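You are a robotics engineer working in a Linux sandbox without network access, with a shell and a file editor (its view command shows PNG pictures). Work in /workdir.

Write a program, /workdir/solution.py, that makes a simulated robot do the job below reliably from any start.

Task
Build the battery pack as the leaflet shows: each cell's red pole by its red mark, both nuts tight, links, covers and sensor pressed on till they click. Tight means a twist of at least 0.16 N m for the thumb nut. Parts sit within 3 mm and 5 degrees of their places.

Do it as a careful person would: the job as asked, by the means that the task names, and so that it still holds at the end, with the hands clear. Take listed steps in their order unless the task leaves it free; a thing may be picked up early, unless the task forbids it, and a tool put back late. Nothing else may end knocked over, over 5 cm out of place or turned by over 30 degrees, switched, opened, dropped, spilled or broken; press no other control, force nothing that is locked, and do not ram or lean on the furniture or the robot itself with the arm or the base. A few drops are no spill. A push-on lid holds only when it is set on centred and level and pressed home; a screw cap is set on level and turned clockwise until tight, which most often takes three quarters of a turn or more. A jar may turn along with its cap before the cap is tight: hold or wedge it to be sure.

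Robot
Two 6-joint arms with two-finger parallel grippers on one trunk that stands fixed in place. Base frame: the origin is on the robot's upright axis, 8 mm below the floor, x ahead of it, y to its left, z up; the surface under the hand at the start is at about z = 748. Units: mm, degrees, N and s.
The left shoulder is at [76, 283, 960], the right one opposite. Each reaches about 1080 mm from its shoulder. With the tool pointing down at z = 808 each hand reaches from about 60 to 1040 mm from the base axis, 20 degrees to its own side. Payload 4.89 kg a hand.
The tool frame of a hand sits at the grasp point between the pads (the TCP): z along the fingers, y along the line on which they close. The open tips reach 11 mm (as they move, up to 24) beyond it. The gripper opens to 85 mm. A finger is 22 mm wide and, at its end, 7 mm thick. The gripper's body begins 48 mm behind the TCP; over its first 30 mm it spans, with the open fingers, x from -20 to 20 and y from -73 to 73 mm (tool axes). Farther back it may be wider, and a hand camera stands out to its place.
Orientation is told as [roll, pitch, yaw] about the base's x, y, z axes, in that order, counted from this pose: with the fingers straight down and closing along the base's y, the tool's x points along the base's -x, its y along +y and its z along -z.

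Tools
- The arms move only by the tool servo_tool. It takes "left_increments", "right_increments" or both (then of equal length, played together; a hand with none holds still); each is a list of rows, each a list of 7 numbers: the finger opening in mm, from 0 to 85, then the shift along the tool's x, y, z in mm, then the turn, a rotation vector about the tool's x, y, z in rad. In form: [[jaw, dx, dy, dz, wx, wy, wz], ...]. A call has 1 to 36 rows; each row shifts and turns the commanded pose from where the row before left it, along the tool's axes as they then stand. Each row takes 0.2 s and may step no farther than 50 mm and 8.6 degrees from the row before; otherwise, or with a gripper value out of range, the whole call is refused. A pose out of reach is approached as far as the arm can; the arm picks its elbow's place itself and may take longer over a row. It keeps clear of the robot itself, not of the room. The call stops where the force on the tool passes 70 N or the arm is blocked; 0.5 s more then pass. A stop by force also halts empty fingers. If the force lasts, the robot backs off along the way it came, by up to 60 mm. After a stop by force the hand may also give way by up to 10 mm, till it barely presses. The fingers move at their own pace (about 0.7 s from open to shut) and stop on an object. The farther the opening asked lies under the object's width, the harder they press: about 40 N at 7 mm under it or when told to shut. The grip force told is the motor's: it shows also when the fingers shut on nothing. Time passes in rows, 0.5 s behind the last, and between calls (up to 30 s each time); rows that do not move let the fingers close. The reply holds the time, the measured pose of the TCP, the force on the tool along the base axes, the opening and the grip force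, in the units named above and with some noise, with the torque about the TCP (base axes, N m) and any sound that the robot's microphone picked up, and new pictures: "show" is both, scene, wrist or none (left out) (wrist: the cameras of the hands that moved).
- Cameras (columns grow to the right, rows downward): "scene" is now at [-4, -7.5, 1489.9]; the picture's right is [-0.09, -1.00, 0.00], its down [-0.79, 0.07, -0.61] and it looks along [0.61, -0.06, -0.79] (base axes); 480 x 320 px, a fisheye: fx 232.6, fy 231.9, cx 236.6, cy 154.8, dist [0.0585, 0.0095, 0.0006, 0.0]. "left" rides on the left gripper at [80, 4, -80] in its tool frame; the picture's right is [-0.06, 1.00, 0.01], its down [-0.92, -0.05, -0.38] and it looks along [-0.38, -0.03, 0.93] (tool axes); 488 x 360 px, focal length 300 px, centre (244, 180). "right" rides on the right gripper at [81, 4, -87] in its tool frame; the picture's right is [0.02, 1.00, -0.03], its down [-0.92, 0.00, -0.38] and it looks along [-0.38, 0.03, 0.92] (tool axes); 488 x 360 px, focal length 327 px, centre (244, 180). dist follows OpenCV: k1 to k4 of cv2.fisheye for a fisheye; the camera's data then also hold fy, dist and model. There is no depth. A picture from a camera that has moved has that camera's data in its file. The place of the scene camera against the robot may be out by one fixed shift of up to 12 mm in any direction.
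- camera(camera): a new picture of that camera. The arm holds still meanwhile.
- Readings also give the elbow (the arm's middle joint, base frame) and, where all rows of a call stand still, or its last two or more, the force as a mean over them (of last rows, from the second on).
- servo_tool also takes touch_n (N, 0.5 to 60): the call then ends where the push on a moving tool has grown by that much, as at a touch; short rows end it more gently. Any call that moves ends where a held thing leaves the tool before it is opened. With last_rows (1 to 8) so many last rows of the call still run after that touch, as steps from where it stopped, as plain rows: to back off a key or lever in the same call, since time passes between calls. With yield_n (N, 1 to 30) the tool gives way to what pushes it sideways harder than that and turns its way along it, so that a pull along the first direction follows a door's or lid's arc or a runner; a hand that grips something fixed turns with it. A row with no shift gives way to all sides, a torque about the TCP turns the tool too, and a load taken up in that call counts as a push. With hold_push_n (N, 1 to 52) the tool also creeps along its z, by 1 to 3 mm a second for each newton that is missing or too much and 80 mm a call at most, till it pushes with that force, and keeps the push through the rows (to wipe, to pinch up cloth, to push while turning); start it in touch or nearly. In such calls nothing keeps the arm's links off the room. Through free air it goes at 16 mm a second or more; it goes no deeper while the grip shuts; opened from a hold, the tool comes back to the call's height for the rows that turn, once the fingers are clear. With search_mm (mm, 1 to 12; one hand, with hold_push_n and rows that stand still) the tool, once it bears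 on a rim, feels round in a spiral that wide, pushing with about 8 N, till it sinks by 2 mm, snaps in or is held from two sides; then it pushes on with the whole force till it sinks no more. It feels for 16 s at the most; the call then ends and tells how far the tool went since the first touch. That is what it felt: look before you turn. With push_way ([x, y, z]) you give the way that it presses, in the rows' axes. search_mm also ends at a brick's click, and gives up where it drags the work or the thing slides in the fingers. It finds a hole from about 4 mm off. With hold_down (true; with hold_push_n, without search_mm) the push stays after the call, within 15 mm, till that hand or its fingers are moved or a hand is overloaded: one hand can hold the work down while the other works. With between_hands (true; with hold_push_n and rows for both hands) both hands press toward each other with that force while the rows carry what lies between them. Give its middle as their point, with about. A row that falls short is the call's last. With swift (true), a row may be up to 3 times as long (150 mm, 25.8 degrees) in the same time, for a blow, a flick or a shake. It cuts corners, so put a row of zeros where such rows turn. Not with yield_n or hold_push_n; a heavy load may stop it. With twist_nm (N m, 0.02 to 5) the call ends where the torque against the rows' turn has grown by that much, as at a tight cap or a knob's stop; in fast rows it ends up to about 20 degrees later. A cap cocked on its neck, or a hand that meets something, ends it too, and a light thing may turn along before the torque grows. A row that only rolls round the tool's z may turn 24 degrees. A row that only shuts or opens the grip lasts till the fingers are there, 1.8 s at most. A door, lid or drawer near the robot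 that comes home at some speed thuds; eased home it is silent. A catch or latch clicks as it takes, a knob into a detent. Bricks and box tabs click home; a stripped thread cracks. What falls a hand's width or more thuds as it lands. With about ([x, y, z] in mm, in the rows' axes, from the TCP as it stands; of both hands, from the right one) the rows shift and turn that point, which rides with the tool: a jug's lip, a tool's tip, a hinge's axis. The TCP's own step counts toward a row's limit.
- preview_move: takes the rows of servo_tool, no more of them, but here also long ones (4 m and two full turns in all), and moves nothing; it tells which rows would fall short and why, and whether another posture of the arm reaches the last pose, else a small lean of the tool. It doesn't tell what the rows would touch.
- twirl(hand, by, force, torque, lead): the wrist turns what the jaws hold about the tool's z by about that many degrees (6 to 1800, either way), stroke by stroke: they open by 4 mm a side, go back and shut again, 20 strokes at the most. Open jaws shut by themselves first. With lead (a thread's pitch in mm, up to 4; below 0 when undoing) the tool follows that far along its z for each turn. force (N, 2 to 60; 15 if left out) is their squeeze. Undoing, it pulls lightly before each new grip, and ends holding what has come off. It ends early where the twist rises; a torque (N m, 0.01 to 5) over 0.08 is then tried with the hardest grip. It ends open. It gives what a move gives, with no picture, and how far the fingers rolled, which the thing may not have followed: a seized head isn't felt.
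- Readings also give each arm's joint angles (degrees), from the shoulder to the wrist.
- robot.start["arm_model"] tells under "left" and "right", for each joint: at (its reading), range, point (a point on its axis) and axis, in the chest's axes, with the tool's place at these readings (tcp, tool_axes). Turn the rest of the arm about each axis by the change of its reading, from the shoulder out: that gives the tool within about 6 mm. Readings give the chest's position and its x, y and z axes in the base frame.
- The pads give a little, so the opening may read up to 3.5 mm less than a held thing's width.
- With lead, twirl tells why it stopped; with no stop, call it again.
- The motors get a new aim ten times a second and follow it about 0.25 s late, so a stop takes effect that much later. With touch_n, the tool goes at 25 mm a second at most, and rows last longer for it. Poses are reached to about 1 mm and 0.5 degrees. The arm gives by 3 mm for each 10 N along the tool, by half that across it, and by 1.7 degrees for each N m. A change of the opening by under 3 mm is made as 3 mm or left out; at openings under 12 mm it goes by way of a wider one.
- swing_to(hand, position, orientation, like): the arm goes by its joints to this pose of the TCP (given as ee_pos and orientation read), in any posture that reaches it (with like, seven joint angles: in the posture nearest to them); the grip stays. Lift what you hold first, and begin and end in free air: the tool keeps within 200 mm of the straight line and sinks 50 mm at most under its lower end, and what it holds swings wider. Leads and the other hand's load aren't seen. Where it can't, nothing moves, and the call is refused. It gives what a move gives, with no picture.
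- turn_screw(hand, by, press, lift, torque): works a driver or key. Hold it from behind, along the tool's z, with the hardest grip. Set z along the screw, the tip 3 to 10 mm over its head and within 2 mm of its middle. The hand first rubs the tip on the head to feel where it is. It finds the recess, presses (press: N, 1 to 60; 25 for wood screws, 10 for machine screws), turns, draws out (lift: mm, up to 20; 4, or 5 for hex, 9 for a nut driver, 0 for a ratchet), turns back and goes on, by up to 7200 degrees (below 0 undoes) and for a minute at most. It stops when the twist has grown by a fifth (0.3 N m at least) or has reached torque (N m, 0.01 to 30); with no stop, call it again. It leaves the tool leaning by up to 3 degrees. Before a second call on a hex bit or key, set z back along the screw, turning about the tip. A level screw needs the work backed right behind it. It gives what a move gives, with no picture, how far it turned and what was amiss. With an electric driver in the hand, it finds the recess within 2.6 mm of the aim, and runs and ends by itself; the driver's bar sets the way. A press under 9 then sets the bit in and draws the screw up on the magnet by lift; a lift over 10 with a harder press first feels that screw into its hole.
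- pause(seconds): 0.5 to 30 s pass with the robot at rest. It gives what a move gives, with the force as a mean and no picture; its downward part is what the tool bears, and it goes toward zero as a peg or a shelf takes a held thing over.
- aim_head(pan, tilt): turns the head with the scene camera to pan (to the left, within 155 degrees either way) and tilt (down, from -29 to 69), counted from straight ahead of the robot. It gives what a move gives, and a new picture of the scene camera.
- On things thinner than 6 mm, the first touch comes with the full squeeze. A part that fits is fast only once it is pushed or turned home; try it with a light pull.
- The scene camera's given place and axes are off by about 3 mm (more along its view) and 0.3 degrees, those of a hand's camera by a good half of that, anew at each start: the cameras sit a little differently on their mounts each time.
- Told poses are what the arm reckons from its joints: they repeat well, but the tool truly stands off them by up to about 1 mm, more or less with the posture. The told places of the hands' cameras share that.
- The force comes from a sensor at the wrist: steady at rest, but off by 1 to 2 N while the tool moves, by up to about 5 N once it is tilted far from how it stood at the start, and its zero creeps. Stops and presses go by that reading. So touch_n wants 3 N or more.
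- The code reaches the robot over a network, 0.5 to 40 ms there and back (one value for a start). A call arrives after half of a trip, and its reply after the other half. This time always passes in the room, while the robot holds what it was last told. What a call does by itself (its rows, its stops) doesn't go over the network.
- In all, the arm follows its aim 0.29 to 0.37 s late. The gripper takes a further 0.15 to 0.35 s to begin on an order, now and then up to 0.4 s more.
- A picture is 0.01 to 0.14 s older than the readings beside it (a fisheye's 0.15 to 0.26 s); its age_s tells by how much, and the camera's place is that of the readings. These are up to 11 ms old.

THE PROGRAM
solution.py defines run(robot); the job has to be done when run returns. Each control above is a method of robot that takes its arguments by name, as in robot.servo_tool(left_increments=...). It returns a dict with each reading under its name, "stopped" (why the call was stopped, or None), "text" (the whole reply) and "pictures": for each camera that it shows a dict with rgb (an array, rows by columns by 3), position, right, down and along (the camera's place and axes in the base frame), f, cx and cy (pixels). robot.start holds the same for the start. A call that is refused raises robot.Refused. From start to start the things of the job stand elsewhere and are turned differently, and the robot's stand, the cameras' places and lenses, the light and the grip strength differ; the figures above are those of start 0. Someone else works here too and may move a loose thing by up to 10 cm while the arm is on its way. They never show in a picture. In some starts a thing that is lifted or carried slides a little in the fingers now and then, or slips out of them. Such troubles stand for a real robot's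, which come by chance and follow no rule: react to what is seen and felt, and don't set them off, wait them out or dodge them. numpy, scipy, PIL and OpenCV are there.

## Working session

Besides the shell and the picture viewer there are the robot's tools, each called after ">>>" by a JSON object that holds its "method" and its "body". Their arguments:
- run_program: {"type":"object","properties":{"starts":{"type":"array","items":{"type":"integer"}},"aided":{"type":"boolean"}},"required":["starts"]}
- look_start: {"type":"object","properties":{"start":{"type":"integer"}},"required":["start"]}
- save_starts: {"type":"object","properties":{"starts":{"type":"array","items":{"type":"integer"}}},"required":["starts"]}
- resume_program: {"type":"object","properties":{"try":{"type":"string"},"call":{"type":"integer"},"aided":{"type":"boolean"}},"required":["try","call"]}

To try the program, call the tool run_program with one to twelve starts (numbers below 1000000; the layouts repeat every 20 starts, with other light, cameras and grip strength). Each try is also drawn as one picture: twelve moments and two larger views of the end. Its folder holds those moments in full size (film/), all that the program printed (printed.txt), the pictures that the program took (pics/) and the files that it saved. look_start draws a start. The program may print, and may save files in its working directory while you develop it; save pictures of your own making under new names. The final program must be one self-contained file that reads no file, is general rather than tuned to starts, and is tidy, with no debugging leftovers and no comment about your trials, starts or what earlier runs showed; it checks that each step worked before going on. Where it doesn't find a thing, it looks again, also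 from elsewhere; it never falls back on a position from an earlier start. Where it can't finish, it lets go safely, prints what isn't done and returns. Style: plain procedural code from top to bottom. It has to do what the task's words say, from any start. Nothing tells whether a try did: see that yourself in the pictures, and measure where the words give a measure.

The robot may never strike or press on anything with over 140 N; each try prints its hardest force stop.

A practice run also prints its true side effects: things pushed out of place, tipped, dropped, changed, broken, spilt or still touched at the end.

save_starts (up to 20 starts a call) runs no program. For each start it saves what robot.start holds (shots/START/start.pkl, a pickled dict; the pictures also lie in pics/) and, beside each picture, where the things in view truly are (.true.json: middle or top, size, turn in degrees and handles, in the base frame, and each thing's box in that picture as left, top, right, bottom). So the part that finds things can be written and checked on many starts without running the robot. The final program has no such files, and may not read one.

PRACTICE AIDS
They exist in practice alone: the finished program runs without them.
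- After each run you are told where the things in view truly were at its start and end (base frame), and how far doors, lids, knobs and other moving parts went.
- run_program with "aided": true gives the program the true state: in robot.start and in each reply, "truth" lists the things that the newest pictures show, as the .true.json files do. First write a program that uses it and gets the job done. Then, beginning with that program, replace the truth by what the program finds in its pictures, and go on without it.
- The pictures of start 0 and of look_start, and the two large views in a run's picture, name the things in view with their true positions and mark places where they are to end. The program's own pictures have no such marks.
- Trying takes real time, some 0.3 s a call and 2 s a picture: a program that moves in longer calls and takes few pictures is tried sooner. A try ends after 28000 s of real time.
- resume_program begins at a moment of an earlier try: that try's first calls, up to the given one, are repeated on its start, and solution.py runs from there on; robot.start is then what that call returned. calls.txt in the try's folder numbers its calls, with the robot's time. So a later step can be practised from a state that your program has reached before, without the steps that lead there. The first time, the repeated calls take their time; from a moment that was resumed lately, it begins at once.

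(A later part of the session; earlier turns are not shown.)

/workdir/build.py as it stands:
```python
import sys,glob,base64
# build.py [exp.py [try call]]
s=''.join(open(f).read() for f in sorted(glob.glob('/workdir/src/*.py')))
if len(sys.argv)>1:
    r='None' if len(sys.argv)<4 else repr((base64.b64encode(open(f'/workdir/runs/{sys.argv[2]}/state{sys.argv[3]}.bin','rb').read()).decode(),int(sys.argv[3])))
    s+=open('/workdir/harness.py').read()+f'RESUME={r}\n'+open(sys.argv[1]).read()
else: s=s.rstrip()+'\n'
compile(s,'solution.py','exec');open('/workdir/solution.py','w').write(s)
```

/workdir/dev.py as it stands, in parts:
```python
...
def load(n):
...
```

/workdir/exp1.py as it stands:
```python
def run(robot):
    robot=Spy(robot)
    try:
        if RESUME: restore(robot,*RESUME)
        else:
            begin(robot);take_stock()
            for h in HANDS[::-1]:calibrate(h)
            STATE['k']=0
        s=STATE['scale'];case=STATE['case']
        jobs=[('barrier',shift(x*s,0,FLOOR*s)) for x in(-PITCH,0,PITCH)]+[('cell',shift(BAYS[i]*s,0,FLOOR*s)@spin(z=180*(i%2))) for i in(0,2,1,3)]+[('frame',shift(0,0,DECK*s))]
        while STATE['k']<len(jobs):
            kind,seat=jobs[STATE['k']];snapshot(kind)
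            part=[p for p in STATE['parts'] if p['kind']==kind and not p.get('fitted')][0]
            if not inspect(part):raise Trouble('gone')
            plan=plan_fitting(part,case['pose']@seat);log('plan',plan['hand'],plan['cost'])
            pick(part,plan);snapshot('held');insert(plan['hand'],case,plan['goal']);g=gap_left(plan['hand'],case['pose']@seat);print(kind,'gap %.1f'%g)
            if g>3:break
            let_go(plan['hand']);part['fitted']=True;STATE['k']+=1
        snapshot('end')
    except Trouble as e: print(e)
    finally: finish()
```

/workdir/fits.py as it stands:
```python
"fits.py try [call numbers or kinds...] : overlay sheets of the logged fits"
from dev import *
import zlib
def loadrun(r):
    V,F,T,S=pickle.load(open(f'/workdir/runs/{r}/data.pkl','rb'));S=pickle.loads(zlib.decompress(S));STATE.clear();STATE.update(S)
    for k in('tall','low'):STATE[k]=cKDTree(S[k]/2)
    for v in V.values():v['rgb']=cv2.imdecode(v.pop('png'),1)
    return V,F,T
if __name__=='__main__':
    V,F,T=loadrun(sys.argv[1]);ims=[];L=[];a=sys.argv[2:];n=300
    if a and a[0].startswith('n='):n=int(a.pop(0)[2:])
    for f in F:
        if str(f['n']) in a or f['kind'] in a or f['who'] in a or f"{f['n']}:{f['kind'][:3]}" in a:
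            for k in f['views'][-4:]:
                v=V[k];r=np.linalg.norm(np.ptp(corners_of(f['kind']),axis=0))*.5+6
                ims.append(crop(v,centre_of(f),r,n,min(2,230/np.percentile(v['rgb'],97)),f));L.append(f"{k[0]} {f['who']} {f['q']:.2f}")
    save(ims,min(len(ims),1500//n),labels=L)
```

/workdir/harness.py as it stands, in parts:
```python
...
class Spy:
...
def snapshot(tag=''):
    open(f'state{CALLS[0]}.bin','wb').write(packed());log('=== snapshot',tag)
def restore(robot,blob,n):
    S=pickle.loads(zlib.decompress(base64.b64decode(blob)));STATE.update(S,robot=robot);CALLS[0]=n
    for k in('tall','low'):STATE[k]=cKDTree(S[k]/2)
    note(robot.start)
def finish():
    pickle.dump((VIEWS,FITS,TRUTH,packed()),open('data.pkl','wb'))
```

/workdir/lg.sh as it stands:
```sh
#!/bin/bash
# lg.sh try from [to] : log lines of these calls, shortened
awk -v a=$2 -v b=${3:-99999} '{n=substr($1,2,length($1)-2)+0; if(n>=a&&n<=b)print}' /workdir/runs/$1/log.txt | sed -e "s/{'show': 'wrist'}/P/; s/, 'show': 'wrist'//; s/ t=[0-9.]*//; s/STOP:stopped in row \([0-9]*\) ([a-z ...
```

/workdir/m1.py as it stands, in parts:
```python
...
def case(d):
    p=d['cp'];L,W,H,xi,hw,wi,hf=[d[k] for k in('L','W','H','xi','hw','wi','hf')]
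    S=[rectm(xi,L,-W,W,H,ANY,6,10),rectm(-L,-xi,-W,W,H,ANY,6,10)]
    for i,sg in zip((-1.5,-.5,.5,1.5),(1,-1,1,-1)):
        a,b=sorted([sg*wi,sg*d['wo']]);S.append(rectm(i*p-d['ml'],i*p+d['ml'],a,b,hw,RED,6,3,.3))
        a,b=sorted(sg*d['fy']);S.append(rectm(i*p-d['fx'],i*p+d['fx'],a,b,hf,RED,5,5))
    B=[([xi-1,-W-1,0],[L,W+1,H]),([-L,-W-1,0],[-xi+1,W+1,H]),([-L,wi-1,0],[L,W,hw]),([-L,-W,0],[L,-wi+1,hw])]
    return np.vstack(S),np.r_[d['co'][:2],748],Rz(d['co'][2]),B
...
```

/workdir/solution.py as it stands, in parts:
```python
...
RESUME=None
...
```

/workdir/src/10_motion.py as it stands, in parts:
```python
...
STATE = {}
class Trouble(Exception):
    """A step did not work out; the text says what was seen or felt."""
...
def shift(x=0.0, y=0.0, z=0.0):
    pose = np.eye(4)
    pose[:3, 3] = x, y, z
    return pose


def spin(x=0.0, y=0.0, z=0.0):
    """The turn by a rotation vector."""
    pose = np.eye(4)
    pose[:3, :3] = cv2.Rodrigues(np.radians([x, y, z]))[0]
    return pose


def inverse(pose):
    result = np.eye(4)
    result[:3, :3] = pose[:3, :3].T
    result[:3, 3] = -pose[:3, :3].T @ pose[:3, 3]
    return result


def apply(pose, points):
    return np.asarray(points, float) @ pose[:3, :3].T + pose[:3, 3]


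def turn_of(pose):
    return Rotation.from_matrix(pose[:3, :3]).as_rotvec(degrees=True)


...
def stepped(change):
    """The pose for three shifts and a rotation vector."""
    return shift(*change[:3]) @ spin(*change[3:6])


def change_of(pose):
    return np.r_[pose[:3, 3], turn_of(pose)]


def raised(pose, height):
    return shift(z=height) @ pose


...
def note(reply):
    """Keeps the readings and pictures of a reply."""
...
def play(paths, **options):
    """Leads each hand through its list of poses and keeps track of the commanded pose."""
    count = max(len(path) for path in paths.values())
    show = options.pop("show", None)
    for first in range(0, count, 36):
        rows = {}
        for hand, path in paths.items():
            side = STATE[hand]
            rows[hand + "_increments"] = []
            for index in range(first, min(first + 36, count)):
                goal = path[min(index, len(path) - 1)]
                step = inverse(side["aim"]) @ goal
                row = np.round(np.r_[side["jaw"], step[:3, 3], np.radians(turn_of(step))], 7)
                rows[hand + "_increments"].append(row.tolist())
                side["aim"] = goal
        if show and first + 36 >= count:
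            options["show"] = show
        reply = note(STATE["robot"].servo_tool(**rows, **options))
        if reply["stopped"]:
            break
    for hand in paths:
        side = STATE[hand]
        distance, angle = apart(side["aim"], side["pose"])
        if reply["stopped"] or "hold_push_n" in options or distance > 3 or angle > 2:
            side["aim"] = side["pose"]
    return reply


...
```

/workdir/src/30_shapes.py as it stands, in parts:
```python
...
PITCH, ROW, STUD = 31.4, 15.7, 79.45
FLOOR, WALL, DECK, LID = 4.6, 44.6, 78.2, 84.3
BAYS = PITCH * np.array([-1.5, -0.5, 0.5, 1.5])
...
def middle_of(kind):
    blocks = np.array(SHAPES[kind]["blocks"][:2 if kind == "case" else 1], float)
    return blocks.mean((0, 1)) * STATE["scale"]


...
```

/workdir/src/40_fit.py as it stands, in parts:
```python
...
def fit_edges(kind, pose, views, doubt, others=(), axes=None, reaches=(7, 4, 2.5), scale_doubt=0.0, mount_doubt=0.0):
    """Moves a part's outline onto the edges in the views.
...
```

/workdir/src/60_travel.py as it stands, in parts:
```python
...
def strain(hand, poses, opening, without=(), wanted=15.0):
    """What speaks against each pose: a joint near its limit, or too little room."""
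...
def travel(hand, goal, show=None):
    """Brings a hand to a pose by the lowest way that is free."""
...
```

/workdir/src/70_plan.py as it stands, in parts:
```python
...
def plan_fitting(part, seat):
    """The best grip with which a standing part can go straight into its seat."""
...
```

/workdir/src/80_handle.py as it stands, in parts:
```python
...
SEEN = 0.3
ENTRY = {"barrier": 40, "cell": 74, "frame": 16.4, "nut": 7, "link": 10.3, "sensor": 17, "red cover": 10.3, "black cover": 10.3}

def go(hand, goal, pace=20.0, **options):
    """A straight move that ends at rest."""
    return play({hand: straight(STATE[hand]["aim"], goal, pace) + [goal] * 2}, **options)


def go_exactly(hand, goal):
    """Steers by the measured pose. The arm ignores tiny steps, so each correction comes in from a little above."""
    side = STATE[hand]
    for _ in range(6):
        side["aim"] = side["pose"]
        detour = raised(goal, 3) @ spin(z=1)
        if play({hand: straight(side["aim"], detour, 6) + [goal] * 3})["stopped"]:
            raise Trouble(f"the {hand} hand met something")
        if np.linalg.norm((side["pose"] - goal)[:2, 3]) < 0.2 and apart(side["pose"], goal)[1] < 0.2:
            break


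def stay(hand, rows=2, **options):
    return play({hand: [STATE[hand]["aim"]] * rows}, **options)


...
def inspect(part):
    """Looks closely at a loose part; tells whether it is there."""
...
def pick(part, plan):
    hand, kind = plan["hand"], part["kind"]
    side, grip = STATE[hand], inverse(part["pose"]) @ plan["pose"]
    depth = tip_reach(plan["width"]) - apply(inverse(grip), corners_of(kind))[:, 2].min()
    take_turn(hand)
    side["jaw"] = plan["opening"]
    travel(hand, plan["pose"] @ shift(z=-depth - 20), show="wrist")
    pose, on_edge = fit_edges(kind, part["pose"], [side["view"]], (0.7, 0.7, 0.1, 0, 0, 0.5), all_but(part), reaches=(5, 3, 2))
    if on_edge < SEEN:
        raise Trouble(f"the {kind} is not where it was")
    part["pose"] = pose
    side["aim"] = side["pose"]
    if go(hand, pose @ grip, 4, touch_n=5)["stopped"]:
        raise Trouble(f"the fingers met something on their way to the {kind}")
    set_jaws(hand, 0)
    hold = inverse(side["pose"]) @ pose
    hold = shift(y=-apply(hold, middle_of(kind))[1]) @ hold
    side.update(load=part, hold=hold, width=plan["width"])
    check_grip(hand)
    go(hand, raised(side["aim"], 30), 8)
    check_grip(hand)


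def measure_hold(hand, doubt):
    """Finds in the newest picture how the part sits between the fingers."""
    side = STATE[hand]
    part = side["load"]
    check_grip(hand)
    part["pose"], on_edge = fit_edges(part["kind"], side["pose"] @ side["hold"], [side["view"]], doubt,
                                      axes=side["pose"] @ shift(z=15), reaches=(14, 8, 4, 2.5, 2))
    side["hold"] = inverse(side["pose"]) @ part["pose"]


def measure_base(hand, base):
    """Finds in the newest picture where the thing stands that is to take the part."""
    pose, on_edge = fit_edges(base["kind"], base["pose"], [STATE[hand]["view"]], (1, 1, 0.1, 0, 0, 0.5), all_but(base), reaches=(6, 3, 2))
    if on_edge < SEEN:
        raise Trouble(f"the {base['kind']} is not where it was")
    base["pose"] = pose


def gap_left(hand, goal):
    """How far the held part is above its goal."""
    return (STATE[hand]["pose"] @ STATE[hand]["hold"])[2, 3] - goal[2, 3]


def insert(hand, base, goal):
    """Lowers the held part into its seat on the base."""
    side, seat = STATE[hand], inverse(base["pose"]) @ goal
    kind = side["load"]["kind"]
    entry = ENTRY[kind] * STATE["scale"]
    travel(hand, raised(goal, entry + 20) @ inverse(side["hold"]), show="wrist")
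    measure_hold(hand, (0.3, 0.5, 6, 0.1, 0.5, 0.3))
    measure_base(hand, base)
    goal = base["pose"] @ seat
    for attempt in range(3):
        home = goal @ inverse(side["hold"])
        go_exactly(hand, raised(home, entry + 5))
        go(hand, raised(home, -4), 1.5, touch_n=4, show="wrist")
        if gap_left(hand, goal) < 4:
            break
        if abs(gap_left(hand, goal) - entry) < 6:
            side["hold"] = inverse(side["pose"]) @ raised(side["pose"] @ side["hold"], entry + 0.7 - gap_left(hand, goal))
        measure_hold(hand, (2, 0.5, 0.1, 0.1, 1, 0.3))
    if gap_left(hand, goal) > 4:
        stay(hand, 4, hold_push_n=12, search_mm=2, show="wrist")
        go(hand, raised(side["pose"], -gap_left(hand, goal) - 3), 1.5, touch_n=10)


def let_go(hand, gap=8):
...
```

```bash
cd /workdir && python - <<'E'
import pickle,numpy as np,glob
np.set_printoptions(precision=2,suppress=True,linewidth=220)
D=pickle.load(open(glob.glob('runs/017*/d.pkl')[0],'rb'))
def get(t): return np.array([d[1] for d in D if d[0]==t]),np.array([d[2] for d in D if d[0]==t])
a,p=get('rand');e=(p-a)[:,:3];print('rand mean',e.mean(0),'sd',e.std(0));st=np.diff(a[:,:3],axis=0);print(np.linalg.lstsq(np.c_[np.sign(st),np.ones(49)],e[1:],rcond=None)[0].T)
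for q in(.5,.8,.9,1,1.05,1.1):print(q,np.abs(np.mean((e-e.mean(0))*np.exp(2j*np.pi*a[:,:3]/q),0)),end=' ')
print()
for t in('ret','hop','creep','ramp'):a,p=get(t);print(t);print(p[:,:3].T)
a,p=get('rot');print('rot');print((p-a).T)
a,p=get('rcreep');print(p.T)
E
```

```text
rand mean [ 0.09 -1.21  0.85] sd [0.27 0.35 0.28]
[[-0.06  0.07  0.05  0.08]
 [ 0.13 -0.02  0.02 -1.23]
 [-0.06  0.05 -0.06  0.86]]
0.5 [0.02 0.05 0.02] 0.8 [0.05 0.03 0.01] 0.9 [0.06 0.05 0.04] 1 [0.02 0.07 0.04] 1.05 [0.06 0.08 0.05] 1.1 [0.07 0.07 0.05] 
ret
[[ 0.1  0.1  0.5  0.7  0.4  0.3  0.4  0.3  0.3  0.5  0.5  0.5]
 [-1.7 -1.7 -0.9 -1.  -1.  -1.1 -1.2 -1.2 -1.2 -1.3 -1.2 -1.3]
 [ 0.9  0.7  0.7  0.7  0.8  0.9  1.   0.6  0.7  0.7  0.7  0.7]]
hop
[[ 0.5  0.5  0.4  0.4  0.4  1.2  1.1  1.1  1.1  1.1  1.1  2.   2.   2.1  2.1  2.1  2.1  2.1  3.1  3.   3.   3.   3.1  3. ]
 [-1.3 -1.3 -1.3 -1.3 -1.3 -1.4 -1.4 -1.4 -1.4 -0.4 -0.4 -0.6 -0.6 -0.6 -0.6 -0.5 -0.5 -0.5 -0.6 -0.6 -0.6 -0.6 -0.6 -0.6]
 [ 0.6  0.8  0.9  1.   1.1  0.8  1.   1.   0.8  1.2  1.3  1.   1.2  0.8  0.7  1.   1.1  1.1  1.1  1.1  1.3  1.2  0.8  0.9]]
creep
[[-0.1 -0.1  0.  -0.1  0.  -0.1 -0.8 -0.8 -0.8 -0.8 -0.7 -0.8 -0.4 -0.4 -0.4 -0.4 -0.4 -0.4 -0.4 -0.4 -1.1 -1.1 -1.1 -1.1]
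 [-0.1 -0.1 -0.1 -0.1 -0.1 -0.1  0.5  0.5  0.5  0.5  0.5  0.5  1.6  1.6  1.6  1.6  1.6  1.6  1.6  1.6  2.5  2.5  2.5  2.5]
 [ 0.9  0.9  0.9  0.9  0.9  0.9  0.7  0.7  0.7  0.7  0.7  0.7  0.7  0.7  0.7  0.7  0.7  0.7  0.7  0.7  0.7  0.7  0.7  0.7]]
ramp
[[ -1.5  -1.7  -1.6  -1.6  -1.4  -1.4  -1.5  -1.6  -1.5  -1.6  -1.6  -1.5  -1.5  -1.5  -1.5  -1.5  -1.6  -2.5  -2.4  -2.5  -2.4  -2.2  -2.4   0.8]
 [ -0.6  -0.4  -0.4  -0.5  -0.5   0.3   0.3   0.2   0.2   0.3   0.3   1.3   1.5   1.2   1.6   1.2   1.5   1.5   1.5   2.3   2.3   2.2   2.3   3.9]
 [  0.6  -1.2  -3.2  -5.5  -7.4  -9.4 -11.5 -13.7 -15.4 -17.5 -19.2 -21.4 -23.4 -25.3 -27.2 -29.2 -31.3 -33.2 -35.4 -37.3 -39.6 -40.6 -42.5 -46.7]]
rot
[[ 0.    0.1  -0.1  -0.1  -0.3  -0.1   0.1  -0.1  -0.1  -0.1   0.2   0.4   0.4   0.5   0.2   0.3   0.4   0.4  -0.2  -0.1 ]
 [ 0.6   0.3   0.2   0.3   0.2   0.3   0.5   0.2   0.2   0.2  -0.1   0.2   0.1   0.3   0.1   0.1   0.   -0.2  -0.1   0.1 ]
 [-0.1  -0.3  -0.3  -0.2  -0.3  -0.5  -0.4  -0.5  -0.6   0.3   0.   -0.1  -0.5  -0.4  -0.4  -0.5  -0.5  -0.5  -0.6  -0.6 ]
 [-0.17  0.01 -0.09  0.03 -0.03 -0.15  0.    0.05 -0.02 -0.22 -0.14 -0.01 -0.08 -0.21 -0.17 -0.25 -0.08 -0.35  0.09  0.03]
 [-0.32 -0.01 -0.12 -0.04 -0.05 -0.18  0.04 -0.26 -0.43  0.04 -0.28 -0.12  0.09  0.15 -0.24  0.09  0.21  0.02 -0.01 -0.12]
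 [-0.2   0.23  0.04  0.13 -0.04 -0.12 -0.12  0.09 -0.09 -0.13  0.13  0.08  0.1   0.12 -0.    0.07  0.04  0.04 -0.1  -0.04]]
[[-0.1  -0.1  -0.1  -0.1  -0.1  -0.1  -0.1  -0.1  -0.1   0.    0.    0.  ]
 [ 0.    0.    0.    0.    0.1   0.1   0.1   0.1   0.1   0.2   0.2   0.2 ]
 [-0.7  -0.7  -0.7  -0.7  -0.7  -0.7  -0.7  -0.7  -0.7  -0.7  -0.8  -0.8 ]
 [-0.07 -0.07 -0.07 -0.07  0.43  0.43  0.43  0.43  0.43  0.83  0.83  0.83]
 [ 0.    0.    0.    0.   -0.2  -0.1  -0.1  -0.1  -0.1  -0.3  -0.3  -0.3 ]
 [-0.01 -0.01 -0.01 -0.01 -0.01 -0.01 -0.01 -0.01 -0.01 -0.01 -0.01 -0.01]]
```

```bash
cd /workdir
python - <<'E'
s=open('src/10_motion.py').read()
s=s.replace('''                goal = path[min(index, len(path) - 1)]
                step = inverse(side["aim"]) @ goal
                row = np.round(np.r_[side["jaw"], step[:3, 3], np.radians(turn_of(step))], 7)
                rows[hand + "_increments"].append(row.tolist())
                side["aim"] = goal
''','''                step = inverse(side["aim"]) @ path[min(index, len(path) - 1)]
                move, turn = np.round(step[:3, 3], 1), np.round(np.radians(turn_of(step)), 3)
                rows[hand + "_increments"].append(np.r_[side["jaw"], move, turn].tolist())
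                side["aim"] = side["aim"] @ shift(*move) @ spin(*np.degrees(turn))
''')
open('src/10_motion.py','w').write(s)
s=open('src/30_shapes.py').read()
s=s.replace("FLOOR, WALL, DECK, LID = 4.6,","FLOOR, RIB, WALL, DECK, LID = 4.6, 9.7,")
open('src/30_shapes.py','w').write(s)
s=open('src/80_handle.py').read()
s=s.replace('"barrier": 40','"barrier": 35')
a=s.index('    """Steers by');b=s.index("def stay")
s=s[:a]+'''    """Steers by the measured pose, a part of the miss at a time since the arm moves in coarse steps."""
    side = STATE[hand]
    for _ in range(4):
        if go(hand, goal, 6)["stopped"]:
            raise Trouble(f"the {hand} hand met something")
        miss = change_of(inverse(goal) @ side["pose"])
        if np.linalg.norm((side["pose"] - goal)[:2, 3]) < 0.4 and np.linalg.norm(miss[3:]) < 0.4:
            break
        side["aim"] = side["aim"] @ stepped(0.7 * miss)


'''+s[b:]
s=s.replace('''        measure_hold(hand, (2, 0.5, 0.1, 0.1, 1, 0.3))''','''            measure_hold(hand, (1, 0.5, 0.1, 0.1, 0.3, 0.3))''')
s=s.replace('''    side["aim"] = side["pose"]
    if go(hand, pose @ grip''','''    if go(hand, pose @ grip''')
open('src/80_handle.py','w').write(s)
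s=open('exp1.py').read()
s=s.replace("shift(x*s,0,FLOOR*s)","shift(x*s,0,RIB*s)")
open('exp1.py','w').write(s)
E
python build.py exp1.py
```

```text
(no output)
```

>>> {"method": "run_program", "body": {"starts": [0,1,2], "aided": true}}

```text
start 0: the program ran to its end; ended at 571 s after 143 calls; force stops 0; side effects: pk frame is still touched; picture: runs/018_start0/film.png
truly, at the start (base frame, mm): prismatic cell middle [713.0, 130.0, 793.0], turned -71.0 degrees; prismatic cell middle [473.0, 89.0, 793.0], turned -116.0 degrees; prismatic cell middle [702.0, 271.0, 793.0], turned 66.0 degrees; prismatic cell middle [607.0, 364.0, 793.0], turned 93.0 degrees; heat barrier middle [773.0, 305.0, 783.0], turned -86.0 degrees; heat barrier middle [776.0, 261.0, 783.0], turned -86.0 degrees; heat barrier middle [779.0, 217.0, 783.0], turned -86.0 degrees; top frame middle [581.0, -174.0, 751.0], turned -105.0 degrees; thumb nut middle [679.0, -181.0, 755.0], turned -115.0 degrees; thumb nut middle [782.0, -239.0, 755.0], turned 26.0 degrees; cell link middle [771.0, -99.0, 755.0], turned -91.0 degrees; cell link middle [834.0, -200.0, 755.0], turned 140.0 degrees; cell link middle [911.0, -336.0, 755.0], turned 111.0 degrees; pole cover middle [807.0, -370.0, 756.0], turned 135.0 degrees; temperature sensor middle [868.0, -28.0, 754.0], turned -58.0 degrees; paper towel roll middle [638.0, -437.0, 863.0], turned -131.0 degrees
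truly, at the end (base frame, mm): prismatic cell middle [690.0, -10.0, 797.0], turned 94.0 degrees; prismatic cell middle [693.0, -72.0, 797.0], turned 93.0 degrees; prismatic cell middle [691.0, -40.0, 797.0], turned -86.0 degrees; prismatic cell middle [687.0, 22.0, 797.0], turned -86.0 degrees; heat barrier middle [692.0, -57.0, 789.0], turned -86.0 degrees; heat barrier middle [690.0, -25.0, 789.0], turned -86.0 degrees; heat barrier middle [688.0, 6.0, 789.0], turned -86.0 degrees; top frame middle [691.0, -24.0, 865.0], turned -86.0 degrees; thumb nut middle [679.0, -181.0, 755.0], turned -115.0 degrees; thumb nut middle [782.0, -239.0, 755.0], turned 26.0 degrees; cell link middle [771.0, -99.0, 755.0], turned -91.0 degrees; cell link middle [834.0, -200.0, 755.0], turned 140.0 degrees; pack case middle [690.0, -25.0, 793.0], turned -86.0 degrees; leaflet middle [1046.0, 2.0, 878.0], turned -77.0 degrees
barrier gap -0.4
barrier gap 0.2
barrier gap -0.2
cell gap 0.4
cell gap 0.5
cell gap 0.3
cell gap -0.3
the case is not where it was

start 1: the program ran to its end; ended at 261 s after 55 calls; force stops 0; side effects: pk barrier1 is still touched; picture: runs/018_start1/film.png
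truly, at the start (base frame, mm): prismatic cell middle [495.0, 101.0, 773.0], turned 120.0 degrees; prismatic cell middle [640.0, 245.0, 773.0], turned -154.0 degrees; prismatic cell middle [574.0, 218.0, 773.0], turned 62.0 degrees; prismatic cell middle [719.0, 415.0, 773.0], turned 102.0 degrees; heat barrier middle [733.0, 331.0, 764.0], turned -86.0 degrees; heat barrier middle [736.0, 291.0, 764.0], turned -86.0 degrees; heat barrier middle [738.0, 247.0, 764.0], turned -86.0 degrees; top frame middle [565.0, -300.0, 733.0], turned -78.0 degrees; thumb nut middle [756.0, -153.0, 737.0], turned -56.0 degrees; thumb nut middle [719.0, -288.0, 737.0], turned 11.0 degrees; cell link middle [814.0, -352.0, 737.0], turned -131.0 degrees; cell link middle [869.0, -129.0, 737.0], turned -56.0 degrees; cell link middle [824.0, -273.0, 737.0], turned -45.0 degrees; pole cover middle [733.0, -74.0, 738.0], turned -62.0 degrees; pole cover middle [734.0, -196.0, 738.0], turned -57.0 degrees; temperature sensor middle [765.0, 41.0, 736.0], turned -179.0 degrees
truly, at the end (base frame, mm): prismatic cell middle [495.0, 101.0, 773.0], turned 120.0 degrees; prismatic cell middle [640.0, 245.0, 773.0], turned -154.0 degrees; prismatic cell middle [574.0, 218.0, 773.0], turned 62.0 degrees; heat barrier middle [733.0, 331.0, 764.0], turned -86.0 degrees; heat barrier middle [648.0, 35.0, 770.0], turned -87.0 degrees; top frame middle [565.0, -300.0, 733.0], turned -78.0 degrees; thumb nut middle [756.0, -153.0, 737.0], turned -56.0 degrees; thumb nut middle [719.0, -288.0, 737.0], turned 11.0 degrees; cell link middle [814.0, -352.0, 737.0], turned -131.0 degrees; cell link middle [869.0, -129.0, 737.0], turned -56.0 degrees; cell link middle [824.0, -273.0, 737.0], turned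 -45.0 degrees; pole cover middle [733.0, -74.0, 738.0], turned -62.0 degrees; pole cover middle [734.0, -196.0, 738.0], turned -57.0 degrees; temperature sensor middle [765.0, 41.0, 736.0], turned -179.0 degrees; pack case middle [649.0, 5.0, 773.0], turned -86.0 degrees; leaflet middle [1003.0, 68.0, 854.0], turned -76.0 degrees
barrier gap 7.7

start 2: the program ran to its end; ended at 556 s after 140 calls; force stops 0; side effects: pk frame is still touched; picture: runs/018_start2/film.png
truly, at the start (base frame, mm): prismatic cell middle [470.0, 86.0, 793.0], turned 96.0 degrees; prismatic cell middle [455.0, 162.0, 793.0], turned -132.0 degrees; prismatic cell middle [589.0, 333.0, 793.0], turned 134.0 degrees; prismatic cell middle [448.0, 352.0, 793.0], turned 125.0 degrees; heat barrier middle [711.0, 328.0, 783.0], turned -84.0 degrees; heat barrier middle [715.0, 283.0, 783.0], turned -84.0 degrees; heat barrier middle [720.0, 238.0, 783.0], turned -84.0 degrees; top frame middle [512.0, -174.0, 750.0], turned -96.0 degrees; thumb nut middle [729.0, -128.0, 755.0], turned -123.0 degrees; thumb nut middle [708.0, -274.0, 755.0], turned -5.0 degrees; cell link middle [839.0, -163.0, 754.0], turned 174.0 degrees; cell link middle [843.0, -288.0, 754.0], turned 2.0 degrees; cell link middle [860.0, -350.0, 754.0], turned 78.0 degrees; pole cover middle [752.0, -288.0, 755.0], turned -78.0 degrees; pole cover middle [810.0, -447.0, 755.0], turned -15.0 degrees; temperature sensor middle [764.0, 57.0, 753.0], turned 6.0 degrees
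truly, at the end (base frame, mm): prismatic cell middle [644.0, -54.0, 797.0], turned 96.0 degrees; prismatic cell middle [638.0, 9.0, 797.0], turned 96.0 degrees; prismatic cell middle [641.0, -22.0, 797.0], turned -84.0 degrees; prismatic cell middle [635.0, 41.0, 797.0], turned -84.0 degrees; heat barrier middle [636.0, 26.0, 789.0], turned -84.0 degrees; heat barrier middle [639.0, -7.0, 789.0], turned -84.0 degrees; heat barrier middle [642.0, -38.0, 789.0], turned -84.0 degrees; top frame middle [638.0, -5.0, 866.0], turned -84.0 degrees; cell link middle [839.0, -163.0, 754.0], turned 174.0 degrees; cell link middle [860.0, -350.0, 754.0], turned 78.0 degrees; temperature sensor middle [764.0, 57.0, 753.0], turned 6.0 degrees; pack case middle [639.0, -6.0, 793.0], turned -84.0 degrees; leaflet middle [981.0, 41.0, 890.0], turned -89.0 degrees
barrier gap -1.0
barrier gap 0.5
barrier gap -1.5
cell gap -0.0
cell gap -0.1
cell gap -0.1
cell gap -0.2
the case is not where it was
```

```bash
cd /workdir && ./lg.sh 018_start1 40; echo; ./lg.sh 018_start0 136; grep -h "measure_\|fit pick\|fit inspect" runs/018_start[02]/log.txt | sed 's/ at .*//; s/  */ /g'; python fits.py 018_start0 n=500 143
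```

```text
[40] look_round>look_from>travel l 36 [737.8,293.5,861.4] F [1.6,0.4,-0.1] T [-0.05,0.21,-0.02] w 85.2 0.1 
[41] look_round>look_from>travel l 9 P [737.0,293.0,861.5] F [1.1,0.2,-0.2] T [-0.01,0.15,-0.02] w 85.2 0.0 
[41] fit inspect barrier on_edge 0.63 moved [-0.23 0.69 -1.14] [ 3.39 0.38 -0.44] at [735.23 295.49 733.23] yaw -86.5 tilt 3.4
[41] plan left 0.5183584112489001
[42] pick>travel l 27 P [736.0,289.5,837.1] F [0.6,0.5,0.2] T [-0.08,0.08,0.01] w 18.8 0.0 
[42] fit pick barrier on_edge 0.52 moved [-0.11 0.13 -0. ] [-0. 0. -0.24] at [735.12 295.62 733.23] yaw -86.7 tilt 3.4
[43] pick l 12 {'touch_n': 5} [736.0,291.4,799.1] F [-0.1,0.1,0.1] T [-0.01,-0.01,0.0] w 18.8 0.1 
[44] pick>set_jaws l 2 [735.4,288.6,798.9] F [2.3,-7.7,-0.6] T [-0.54,-0.07,0.22] w 3.2 68.5 
[45] pick l 6 [735.4,291.1,829.2] F [0.7,0.0,-0.1] T [0.01,0.07,0.01] w 3.2 68.3 
[45] === snapshot held
[46] insert>travel l 23 P [646.7,36.9,854.7] F [0.8,0.7,0.0] T [-0.07,0.08,0.01] w 3.2 68.2 
[46] fit measure_hold barrier on_edge 0.43 moved [ 0.03 -0.04 2.99] [ 0.03 -0.03 0.03] at [646.56 37.35 785.8 ] yaw -86.4 tilt 1.0
[46] fit measure_base case on_edge 0.90 moved [-0.41 -0.08 -0.01] [ 0. 0. -0.02] at [648.52 3.96 730.04] yaw -86.5 tilt 0.0
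[47] insert>go_exactly l 4 [646.5,34.5,846.4] F [0.8,0.8,-0.5] T [-0.05,0.09,0.02] w 3.2 69.1 
[48] insert l 31 {'touch_n': 4} [646.9,34.4,816.1] F [-0.1,0.8,0.0] T [-0.08,0.02,0.0] w 3.2 68.7 TOUCH 24
[49] insert>go_exactly l 8 [646.0,34.3,846.5] F [0.2,1.0,-0.4] T [-0.14,0.02,0.0] w 3.2 68.7 
[50] insert>go_exactly l 3 [646.1,34.4,846.4] F [0.6,0.3,-1.1] T [-0.03,0.02,0.0] w 3.2 68.1 
[51] insert l 31 {'touch_n': 4} [646.2,34.5,815.6] F [0.2,0.3,0.9] T [-0.02,0.0,0.01] w 3.2 68.5 TOUCH 24
[52] insert>go_exactly l 8 [646.0,34.5,847.1] F [0.4,0.4,-0.5] T [-0.04,0.03,-0.01] w 3.2 68.1 
[53] insert l 31 {'touch_n': 4} [646.3,34.2,816.1] F [0.4,0.1,-0.1] T [0.0,0.05,0.01] w 3.2 68.7 TOUCH 24
[54] insert l 4 {'hold_push_n': 12,'search_mm': 2} [648.0,35.0,815.9] F [-1.4,-1.1,9.0] T [-0.16,0.45,-0.08] w 3.2 68.6 the left tool went since the first touch: [1.4,1.0,-0.2]
[55] insert l 10 {'touch_n': 10} [648.0,35.2,815.9] F [0.4,0.3,1.2] T [-0.11,0.13,0.03] w 3.2 68.5 TOUCH 5
[55] === snapshot end

[136] take_turn>park>travel l 23 [381.0,303.5,1168.5] F [-0.2,-0.3,-0.6] T [0.07,-0.06,0.02] w 85.2 0.1 
[137] look_round>look_from>travel r 24 P [597.3,-168.7,845.0] F [0.0,-0.9,0.1] T [0.14,-0.01,-0.04] w 85.2 0.0 
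[138] look_round>look_from>travel r 23 P [574.9,-134.2,837.4] F [0.5,-0.5,-0.2] T [0.03,0.07,-0.04] w 85.2 0.0 
[138] fit inspect frame on_edge 0.90 moved [-0.51 0.74 -1.06] [ 0.79 1.75 -0.37] at [ 580.13 -174.96 747.86] yaw -105.4 tilt 0.1
[138] plan right 1.4415682873328657
[139] pick>travel r 19 P [580.2,-174.7,793.3] F [0.1,0.2,0.6] T [-0.02,0.01,-0.01] w 71.2 0.0 
[139] fit pick frame on_edge 0.87 moved [-0.34 0. -0.14] [-0. -0. 0.04] at [ 579.79 -174.96 747.73] yaw -105.4 tilt 0.1
[140] pick r 9 {'touch_n': 5} [579.0,-174.6,768.1] F [0.3,-0.1,0.7] T [0.02,0.04,-0.01] w 71.2 0.0 
[141] pick>set_jaws r 2 [579.0,-174.6,768.1] F [0.2,-0.2,0.7] T [0.0,0.02,0.0] w 55.2 39.7 
[142] pick r 6 [578.8,-174.6,797.7] F [0.4,-0.2,-1.6] T [0.03,0.07,-0.02] w 55.2 39.8 
[142] === snapshot held
[143] insert>travel r 18 P [690.3,-25.1,882.0] F [0.4,-0.7,-0.3] T [0.11,0.04,-0.02] w 55.2 40.0 
[143] fit measure_hold frame on_edge 0.79 moved [-0.49 0.22 0.23] [-0.02 0.04 0.31] at [689.96 -24.77 861.4 ] yaw -86.6 tilt 0.2
[143] fit measure_base case on_edge 0.00 moved [0. 0. 0.] [0. 0. 0.] at [690.41 -25.04 747.58] yaw -86.2 tilt 0.0
[42] fit inspect barrier on_edge 0.60 moved [-0.19 2.12 0.3 ] [ 2.35 0.44 -0.08]
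[43] fit pick barrier on_edge 0.51 moved [-0.32 -0.56 -0. ] [ 0. -0. -0.19]
[47] fit measure_hold barrier on_edge 0.83 moved [-0. -0.37 0.12] [ 0.04 -0.07 -0.13]
[47] fit measure_base case on_edge 0.91 moved [-0.28 -0.18 0.01] [0. 0. 0.04]
[56] fit inspect barrier on_edge 0.68 moved [0.42 0.57 0.84] [ 0.12 -0.24 -0.29]
[57] fit pick barrier on_edge 0.55 moved [-0.47 -0.52 -0. ] [-0. 0. -0.16]
[61] fit measure_hold barrier on_edge 0.87 moved [ 0.01 -0.45 0.26] [ 0.01 -0.05 -0.18]
[61] fit measure_base case on_edge 0.87 moved [0.41 0.07 0.02] [ 0. 0. -0.08]
[67] fit inspect barrier on_edge 0.66 moved [-0.22 0.06 1.57] [ 0.7 -0.17 -0.51]
[68] fit pick barrier on_edge 0.53 moved [-0.11 -0.17 -0. ] [0. 0. 0.13]
[72] fit measure_hold barrier on_edge 0.91 moved [ 0.01 -0.24 0.26] [ 0.02 -0.02 -0.18]
[72] fit measure_base case on_edge 0.84 moved [-0.27 0.09 -0.05] [ 0. 0. -0.02]
[81] fit inspect cell on_edge 0.72 moved [-0.53 -0.02 -0.9 ] [-0.01 -0.26 0.7 ]
[82] fit pick cell on_edge 0.82 moved [ 0.05 0. -0.01] [ 0. 0. -0.04]
[87] fit measure_hold cell on_edge 0.52 moved [-0.23 -0.2 1.88] [-0.01 -0.75 -0.06]
[87] fit measure_base case on_edge 0.83 moved [ 0.01 -0.37 0. ] [ 0. 0. -0.02]
[94] fit inspect cell on_edge 0.67 moved [-0.19 0.41 -1.24] [-0.07 -0.24 1.31]
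[95] fit pick cell on_edge 0.66 moved [ 0.17 -0.07 -0. ] [-0. -0. -0.03]
[100] fit measure_hold cell on_edge 0.56 moved [-0.12 -0.28 -0.57] [-0.05 -0.82 0.07]
[100] fit measure_base case on_edge 0.88 moved [ 0.31 0.08 -0.01] [0. 0. 0.12]
[107] fit inspect cell on_edge 0.67 moved [-0.32 1.05 -1.8 ] [-0.16 -0.02 0.52]
[109] fit pick cell on_edge 0.79 moved [-0.07 -0.23 -0.01] [ 0. -0. 0.02]
[114] fit measure_hold cell on_edge 0.53 moved [ 0.02 -0.07 -0.38] [ 0.01 -0.74 -0.08]
[114] fit measure_base case on_edge 0.90 moved [ 0.15 0.4 -0.01] [ 0. 0. -0.06]
[123] fit inspect cell on_edge 0.76 moved [-0.5 0.52 -0.77] [ 0.09 0.08 -0.03]
[124] fit pick cell on_edge 0.85 moved [ 0.01 -0.03 -0.01] [-0. -0. 0.09]
[128] fit measure_hold cell on_edge 0.55 moved [-0.03 0.28 -0.16] [ 0.02 -0.08 -0.09]
[128] fit measure_base case on_edge 0.99 moved [ 0.14 -0.1 -0. ] [0. 0. 0.07]
[138] fit inspect frame on_edge 0.90 moved [-0.51 0.74 -1.06] [ 0.79 1.75 -0.37]
[139] fit pick frame on_edge 0.87 moved [-0.34 0. -0.14] [-0. -0. 0.04]
[143] fit measure_hold frame on_edge 0.79 moved [-0.49 0.22 0.23] [-0.02 0.04 0.31]
[143] fit measure_base case on_edge 0.00 moved [0. 0. 0.] [0. 0. 0.]
[40] fit inspect barrier on_edge 0.69 moved [ 0.23 0.42 -0.59] [ 0.26 -0.02 -0.08]
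[41] fit pick barrier on_edge 0.62 moved [-0.09 0.27 0. ] [-0. -0. 0.16]
[45] fit measure_hold barrier on_edge 0.85 moved [0.07 0.44 0.29] [ 0.01 -0.17 0.06]
[45] fit measure_base case on_edge 0.88 moved [-0.29 0.51 -0.03] [ 0. 0. -0.02]
[52] fit inspect barrier on_edge 0.64 moved [ 0.5 0.56 -0.13] [ 0.64 0.09 -0.1 ]
[53] fit pick barrier on_edge 0.60 moved [-0.58 0.43 -0. ] [ 0. -0. 0.08]
[57] fit measure_hold barrier on_edge 0.84 moved [-0. -0.07 -0.04] [ 0.01 -0.35 -0.02]
[57] fit measure_base case on_edge 0.85 moved [-0.02 -0.35 -0.05] [ 0. 0. -0.01]
[66] fit inspect barrier on_edge 0.60 moved [ 0.33 0.88 -1.62] [ 0.31 -0.17 -0.19]
[67] fit pick barrier on_edge 0.60 moved [-0.13 -0.23 -0. ] [ 0. -0. 0.22]
[71] fit measure_hold barrier on_edge 0.75 moved [-0.1 0.19 1.11] [ 0.05 0.07 -0.1 ]
[71] fit measure_base case on_edge 0.78 moved [ 0.11 -0.22 -0.04] [0. 0. 0.04]
[78] fit inspect cell on_edge 0.75 moved [ 0.14 0.44 -0.72] [0.25 0.13 0.47]
[79] fit pick cell on_edge 0.88 moved [-0.29 -0.31 -0. ] [-0. 0. -0.]
[84] fit measure_hold cell on_edge 0.62 moved [-0.07 0.28 -0.58] [-0.02 -0.66 0.08]
[84] fit measure_base case on_edge 0.82 moved [ 0.17 -0.15 0.01] [ 0. 0. -0.04]
[91] fit inspect cell on_edge 0.73 moved [-0.19 0.78 -0.84] [ 0.15 -0.05 0.1 ]
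[92] fit pick cell on_edge 0.79 moved [ 0.55 -0.37 -0.03] [0. 0. 0.03]
[97] fit measure_hold cell on_edge 0.60 moved [0.08 0.08 0.05] [-0.05 -0.85 0.05]
[97] fit measure_base case on_edge 0.87 moved [-0.13 -0.44 -0.01] [ 0. 0. -0.01]
[104] fit inspect cell on_edge 0.73 moved [-0.04 -0.11 -0.35] [ 0.3 0.01 -0.32]
[105] fit pick cell on_edge 0.85 moved [-0.62 0.29 -0.02] [-0. -0. 0.1]
[109] fit measure_hold cell on_edge 0.63 moved [-0.01 0.3 0.2 ] [ 0.04 -0.48 -0.06]
[109] fit measure_base case on_edge 0.82 moved [ 0.19 0.53 -0.01] [ 0. 0. -0.08]
[119] fit inspect cell on_edge 0.77 moved [ 0.24 0.17 -1.36] [ 0.02 -0.11 -0.24]
[120] fit pick cell on_edge 0.81 moved [-0.09 -0.08 0. ] [-0. 0. -0.]
[124] fit measure_hold cell on_edge 0.56 moved [ 0.08 0.07 -0.56] [ 0.06 -0.66 -0.17]
[124] fit measure_base case on_edge 0.97 moved [-0.12 -0.01 0. ] [0. 0. 0.]
[135] fit inspect frame on_edge 0.83 moved [0.23 0.06 0.68] [-0.03 -1.48 -0.24]
[136] fit pick frame on_edge 0.78 moved [-0.23 -0.38 -0.21] [ 0. -0. 0.04]
[140] fit measure_hold frame on_edge 0.73 moved [-0.25 0.13 0.41] [-0.06 0.14 0.05]
[140] fit measure_base case on_edge 0.00 moved [ 0. -0. 0.] [0. 0. 0.]
```

View /workdir/v/a.jpg

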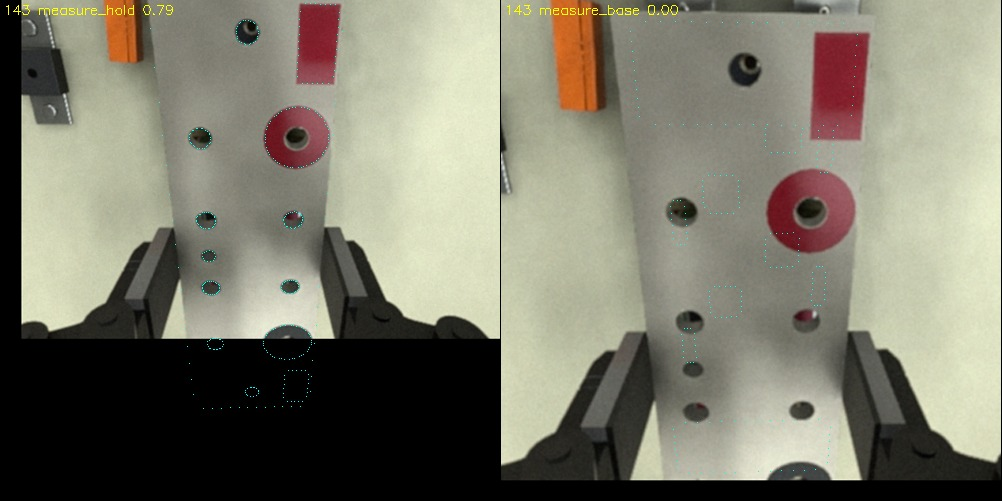

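```bash
cd /workdir && python - <<'E'
s=open('src/80_handle.py').read()
s=s.replace('''    hold = inverse(side["pose"]) @ pose
    hold = shift(y=-apply(hold, middle_of(kind))[1]) @ hold
    side.update(load=part, hold=hold, width=plan["width"])
''','''    miss = change_of(inverse(side["pose"]) @ pose @ grip)
    side.update(load=part, hold=stepped(miss * (1, 0, 1, 0, 1, 0)) @ inverse(grip), width=plan["width"])
''')
a=s.index('''    part["pose"], on_edge = fit_edges(part["kind"], side["pose"] @ side["hold"]''');b=s.index("def measure_base")
s=s[:a]+'''    pads, pose = side["pose"] @ shift(z=15), side["pose"] @ side["hold"]
    fits = [fit_edges(part["kind"], raised(pose, -slide), [side["view"]], doubt, axes=pads, reaches=(8, 4, 2.5, 2))
            for slide in np.arange(0, 4 * doubt[2], 4)]
    part["pose"], on_edge = fits[np.argmax([fit[1] - 0.02 * index for index, fit in enumerate(fits)])]
    side["hold"] = inverse(side["pose"]) @ part["pose"]


'''+s[b:]
s=s.replace('''    travel(hand, raised(goal, entry + 20) @ inverse(side["hold"]), show="wrist")
    measure_hold(hand, (0.3, 0.5, 6, 0.1, 0.5, 0.3))''','''    hovers = [raised(goal, entry + 20) @ shift(y=aside) @ inverse(side["hold"]) for aside in ((-65, 65) if kind == "frame" else (0,))]
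    travel(hand, hovers[np.argmin(strain(hand, hovers, side["width"]))], show="wrist")
    measure_hold(hand, (0.3, 0.5, 4, 0.1, 0.5, 0.3))''')
open('src/80_handle.py','w').write(s)
E
cat > exp3.py <<'E'
def run(robot):
    robot=Spy(robot)
    try:
        restore(robot,*RESUME);s=STATE['scale'];case=STATE['case'];h='right';S=STATE[h];fr=S['load']
        insert(h,case,case['pose']@shift(0,0,DECK*s));g=gap_left(h,case['pose']@shift(0,0,DECK*s));print('gap',g)
        if g>3:return
        let_go(h);fr['fitted']=True;snapshot('frame on')
        part=[p for p in STATE['parts'] if p['kind']=='nut'][0];inspect(part);seat=case['pose']@shift(STUD*s,0,LID*s)
        plan=plan_fitting(part,seat);h=plan['hand'];S=STATE[h];pick(part,plan);goal=plan['goal']
        travel(h,raised(goal,27)@inverse(S['hold']),show='wrist');measure_hold(h,(.3,.5,4,.1,.5,.3));l=inverse(case['pose'])@goal;measure_base(h,fr);measure_base(h,case);goal=case['pose']@l
        go_exactly(h,raised(goal,12)@inverse(S['hold']));STATE['goal']=goal;snapshot('nut above')
        go(h,raised(goal,-3)@inverse(S['hold']),1,touch_n=4,show='wrist');print('nut gap',gap_left(h,goal));snapshot('nut on')
        for i in range(3):
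            r=note(robot.twirl(hand=h,by=1080,force=15,torque=.2,lead=1));S['aim']=S['pose'];S['jaw']=S['opening'];print('nut gap',gap_left(h,goal),{k:v for k,v in r.items() if not k.startswith(('left_','right_','chest','head')) and k not in('text','pictures','truth')});stay(h,show='wrist')
            if r['stopped']:break
    except Trouble as e: print(e)
    finally: finish()
E
python build.py exp3.py 018_start0 142
```

```text
(no output)
```

>>> {"method": "resume_program", "body": {"try": "018_start0", "call": 142, "aided": true}}

```text
start 0: the program ran to its end; ended at 608 s after 12 calls; force stops 0; side effects: paper roll is still touched; picture: runs/019_start0/film.png
truly, at the start (base frame, mm): prismatic cell middle [713.0, 130.0, 793.0], turned -71.0 degrees; prismatic cell middle [473.0, 89.0, 793.0], turned -116.0 degrees; prismatic cell middle [702.0, 271.0, 793.0], turned 66.0 degrees; prismatic cell middle [607.0, 364.0, 793.0], turned 93.0 degrees; heat barrier middle [773.0, 305.0, 783.0], turned -86.0 degrees; heat barrier middle [776.0, 261.0, 783.0], turned -86.0 degrees; heat barrier middle [779.0, 217.0, 783.0], turned -86.0 degrees; top frame middle [581.0, -174.0, 751.0], turned -105.0 degrees; thumb nut middle [679.0, -181.0, 755.0], turned -115.0 degrees; thumb nut middle [782.0, -239.0, 755.0], turned 26.0 degrees; cell link middle [771.0, -99.0, 755.0], turned -91.0 degrees; cell link middle [834.0, -200.0, 755.0], turned 140.0 degrees; cell link middle [911.0, -336.0, 755.0], turned 111.0 degrees; pole cover middle [807.0, -370.0, 756.0], turned 135.0 degrees; temperature sensor middle [868.0, -28.0, 754.0], turned -58.0 degrees; paper towel roll middle [638.0, -437.0, 863.0], turned -131.0 degrees
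truly, at the end (base frame, mm): prismatic cell middle [690.0, -10.0, 797.0], turned 94.0 degrees; prismatic cell middle [693.0, -72.0, 797.0], turned 93.0 degrees; prismatic cell middle [691.0, -40.0, 797.0], turned -86.0 degrees; prismatic cell middle [687.0, 22.0, 797.0], turned -86.0 degrees; heat barrier middle [692.0, -57.0, 789.0], turned -86.0 degrees; heat barrier middle [690.0, -25.0, 789.0], turned -86.0 degrees; heat barrier middle [688.0, 6.0, 789.0], turned -86.0 degrees; top frame middle [690.0, -25.0, 830.0], turned -86.0 degrees; thumb nut middle [782.0, -239.0, 755.0], turned 26.0 degrees; cell link middle [771.0, -99.0, 755.0], turned -91.0 degrees; cell link middle [834.0, -200.0, 755.0], turned 140.0 degrees; temperature sensor middle [868.0, -28.0, 754.0], turned -58.0 degrees; pack case middle [690.0, -25.0, 793.0], turned -86.0 degrees; paper towel roll middle [638.0, -437.0, 863.0], turned -131.0 degrees; leaflet middle [1046.0, 2.0, 878.0], turned -77.0 degrees; sleeve carton middle [1160.0, -325.0, 783.0], turned -87.0 degrees
gap 0.4817077650623105
the fingers met something on their way to the nut
```

```bash
cd /workdir && W=400 ./lg.sh 019_start0 143
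```

```text
[143] insert>travel r 14 P [625.2,-29.5,881.9] F [0.5,-0.1,0.1] T [0.02,0.07,-0.03] w 55.2 39.8 
[143] fit measure_hold frame on_edge 0.74 moved [-0.32 -0.02 0.28] [-0.02 -0.08 0.41] at [625.11 -29.31 861.26] yaw -86.9 tilt 0.1
[143] fit measure_hold frame on_edge 0.74 moved [-0.31 -0. -3.72] [-0.02 -0.09 0.41] at [625.11 -29.31 861.25] yaw -86.9 tilt 0.1
[143] fit measure_hold frame on_edge 0.68 moved [-0.36 0.05 -7.46] [-0.01 0.23 0.37] at [625.08 -29.33 860.99] yaw -86.8 tilt 0.3
[143] fit measure_hold frame on_edge 0.22 moved [-0.48 0.21 -6.63] [-0.02 1.63 0.46] at [624.93 -29.66 856.18] yaw -86.9 tilt 1.7
[143] fit measure_base case on_edge 0.35 moved [-0.41 -0.54 -0. ] [0. 0. 0.12] at [689.99 -25.58 747.58] yaw -86.1 tilt 0.0
[144] insert>go_exactly r 14 [689.7,-26.3,866.7] F [-0.2,-0.5,0.0] T [0.08,-0.02,-0.02] w 55.2 39.8 
[145] insert>go_exactly r 3 [690.9,-25.1,867.5] F [-0.2,-0.3,-0.5] T [0.05,-0.02,-0.02] w 55.2 39.9 
[146] insert>go_exactly r 3 [689.6,-26.2,868.4] F [0.3,0.0,-0.6] T [0.0,0.05,-0.02] w 55.2 39.7 
[147] insert>go_exactly r 3 [689.6,-26.2,868.1] F [0.2,-0.3,-0.3] T [0.06,0.04,-0.02] w 55.2 39.4 
[148] insert r 20 {'touch_n': 4} [689.8,-25.4,846.9] F [-0.2,-0.6,1.4] T [0.1,0.12,-0.03] w 55.2 39.9 TOUCH 18
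[149] let_go>set_jaws r 2 [689.9,-25.4,847.0] F [0.3,-0.2,1.1] T [0.04,0.04,-0.01] w 63.6 0.1 
[150] let_go r 7 P [690.0,-25.6,901.7] F [0.3,-0.1,-0.4] T [0.03,0.05,-0.02] w 63.6 0.0 
[150] === snapshot frame on
[151] look_round>look_from>travel r 18 P [801.9,-229.5,831.6] F [0.6,-1.6,-0.1] T [0.27,0.06,-0.11] w 85.2 0.0 
[152] look_round>look_from>travel r 31 P [780.1,-218.5,832.4] F [0.6,0.6,0.2] T [-0.11,0.09,-0.08] w 85.2 0.1 
[152] lies nut on_edge 0.91 lead 0.27 at [ 780.97 -239. 747.44] z axis [ 0. -0. 1.]
[153] pick>travel r 34 P [782.3,-238.8,806.1] F [0.0,0.6,0.6] T [-0.07,0.0,-0.01] w 40.0 0.1 
[153] fit pick nut on_edge 0.93 moved [ 0.08 -0.38 -0.01] [ 0. -0. -0.] at [ 781.05 -239.37 747.43] yaw -37.0 tilt 0.3
[154] pick r 10 {'touch_n': 5} [789.0,-238.5,792.0] F [-0.4,0.4,0.2] T [-0.05,-0.06,-0.03] w 40.0 0.1 STOP:stopped in row 10 (right hand): the arm was blocked (forearm on something outside); the co the right forearm leant on something,up to 79 N / hardest press of base,trunk or arm so far: 78 N / stops so far: 1
```

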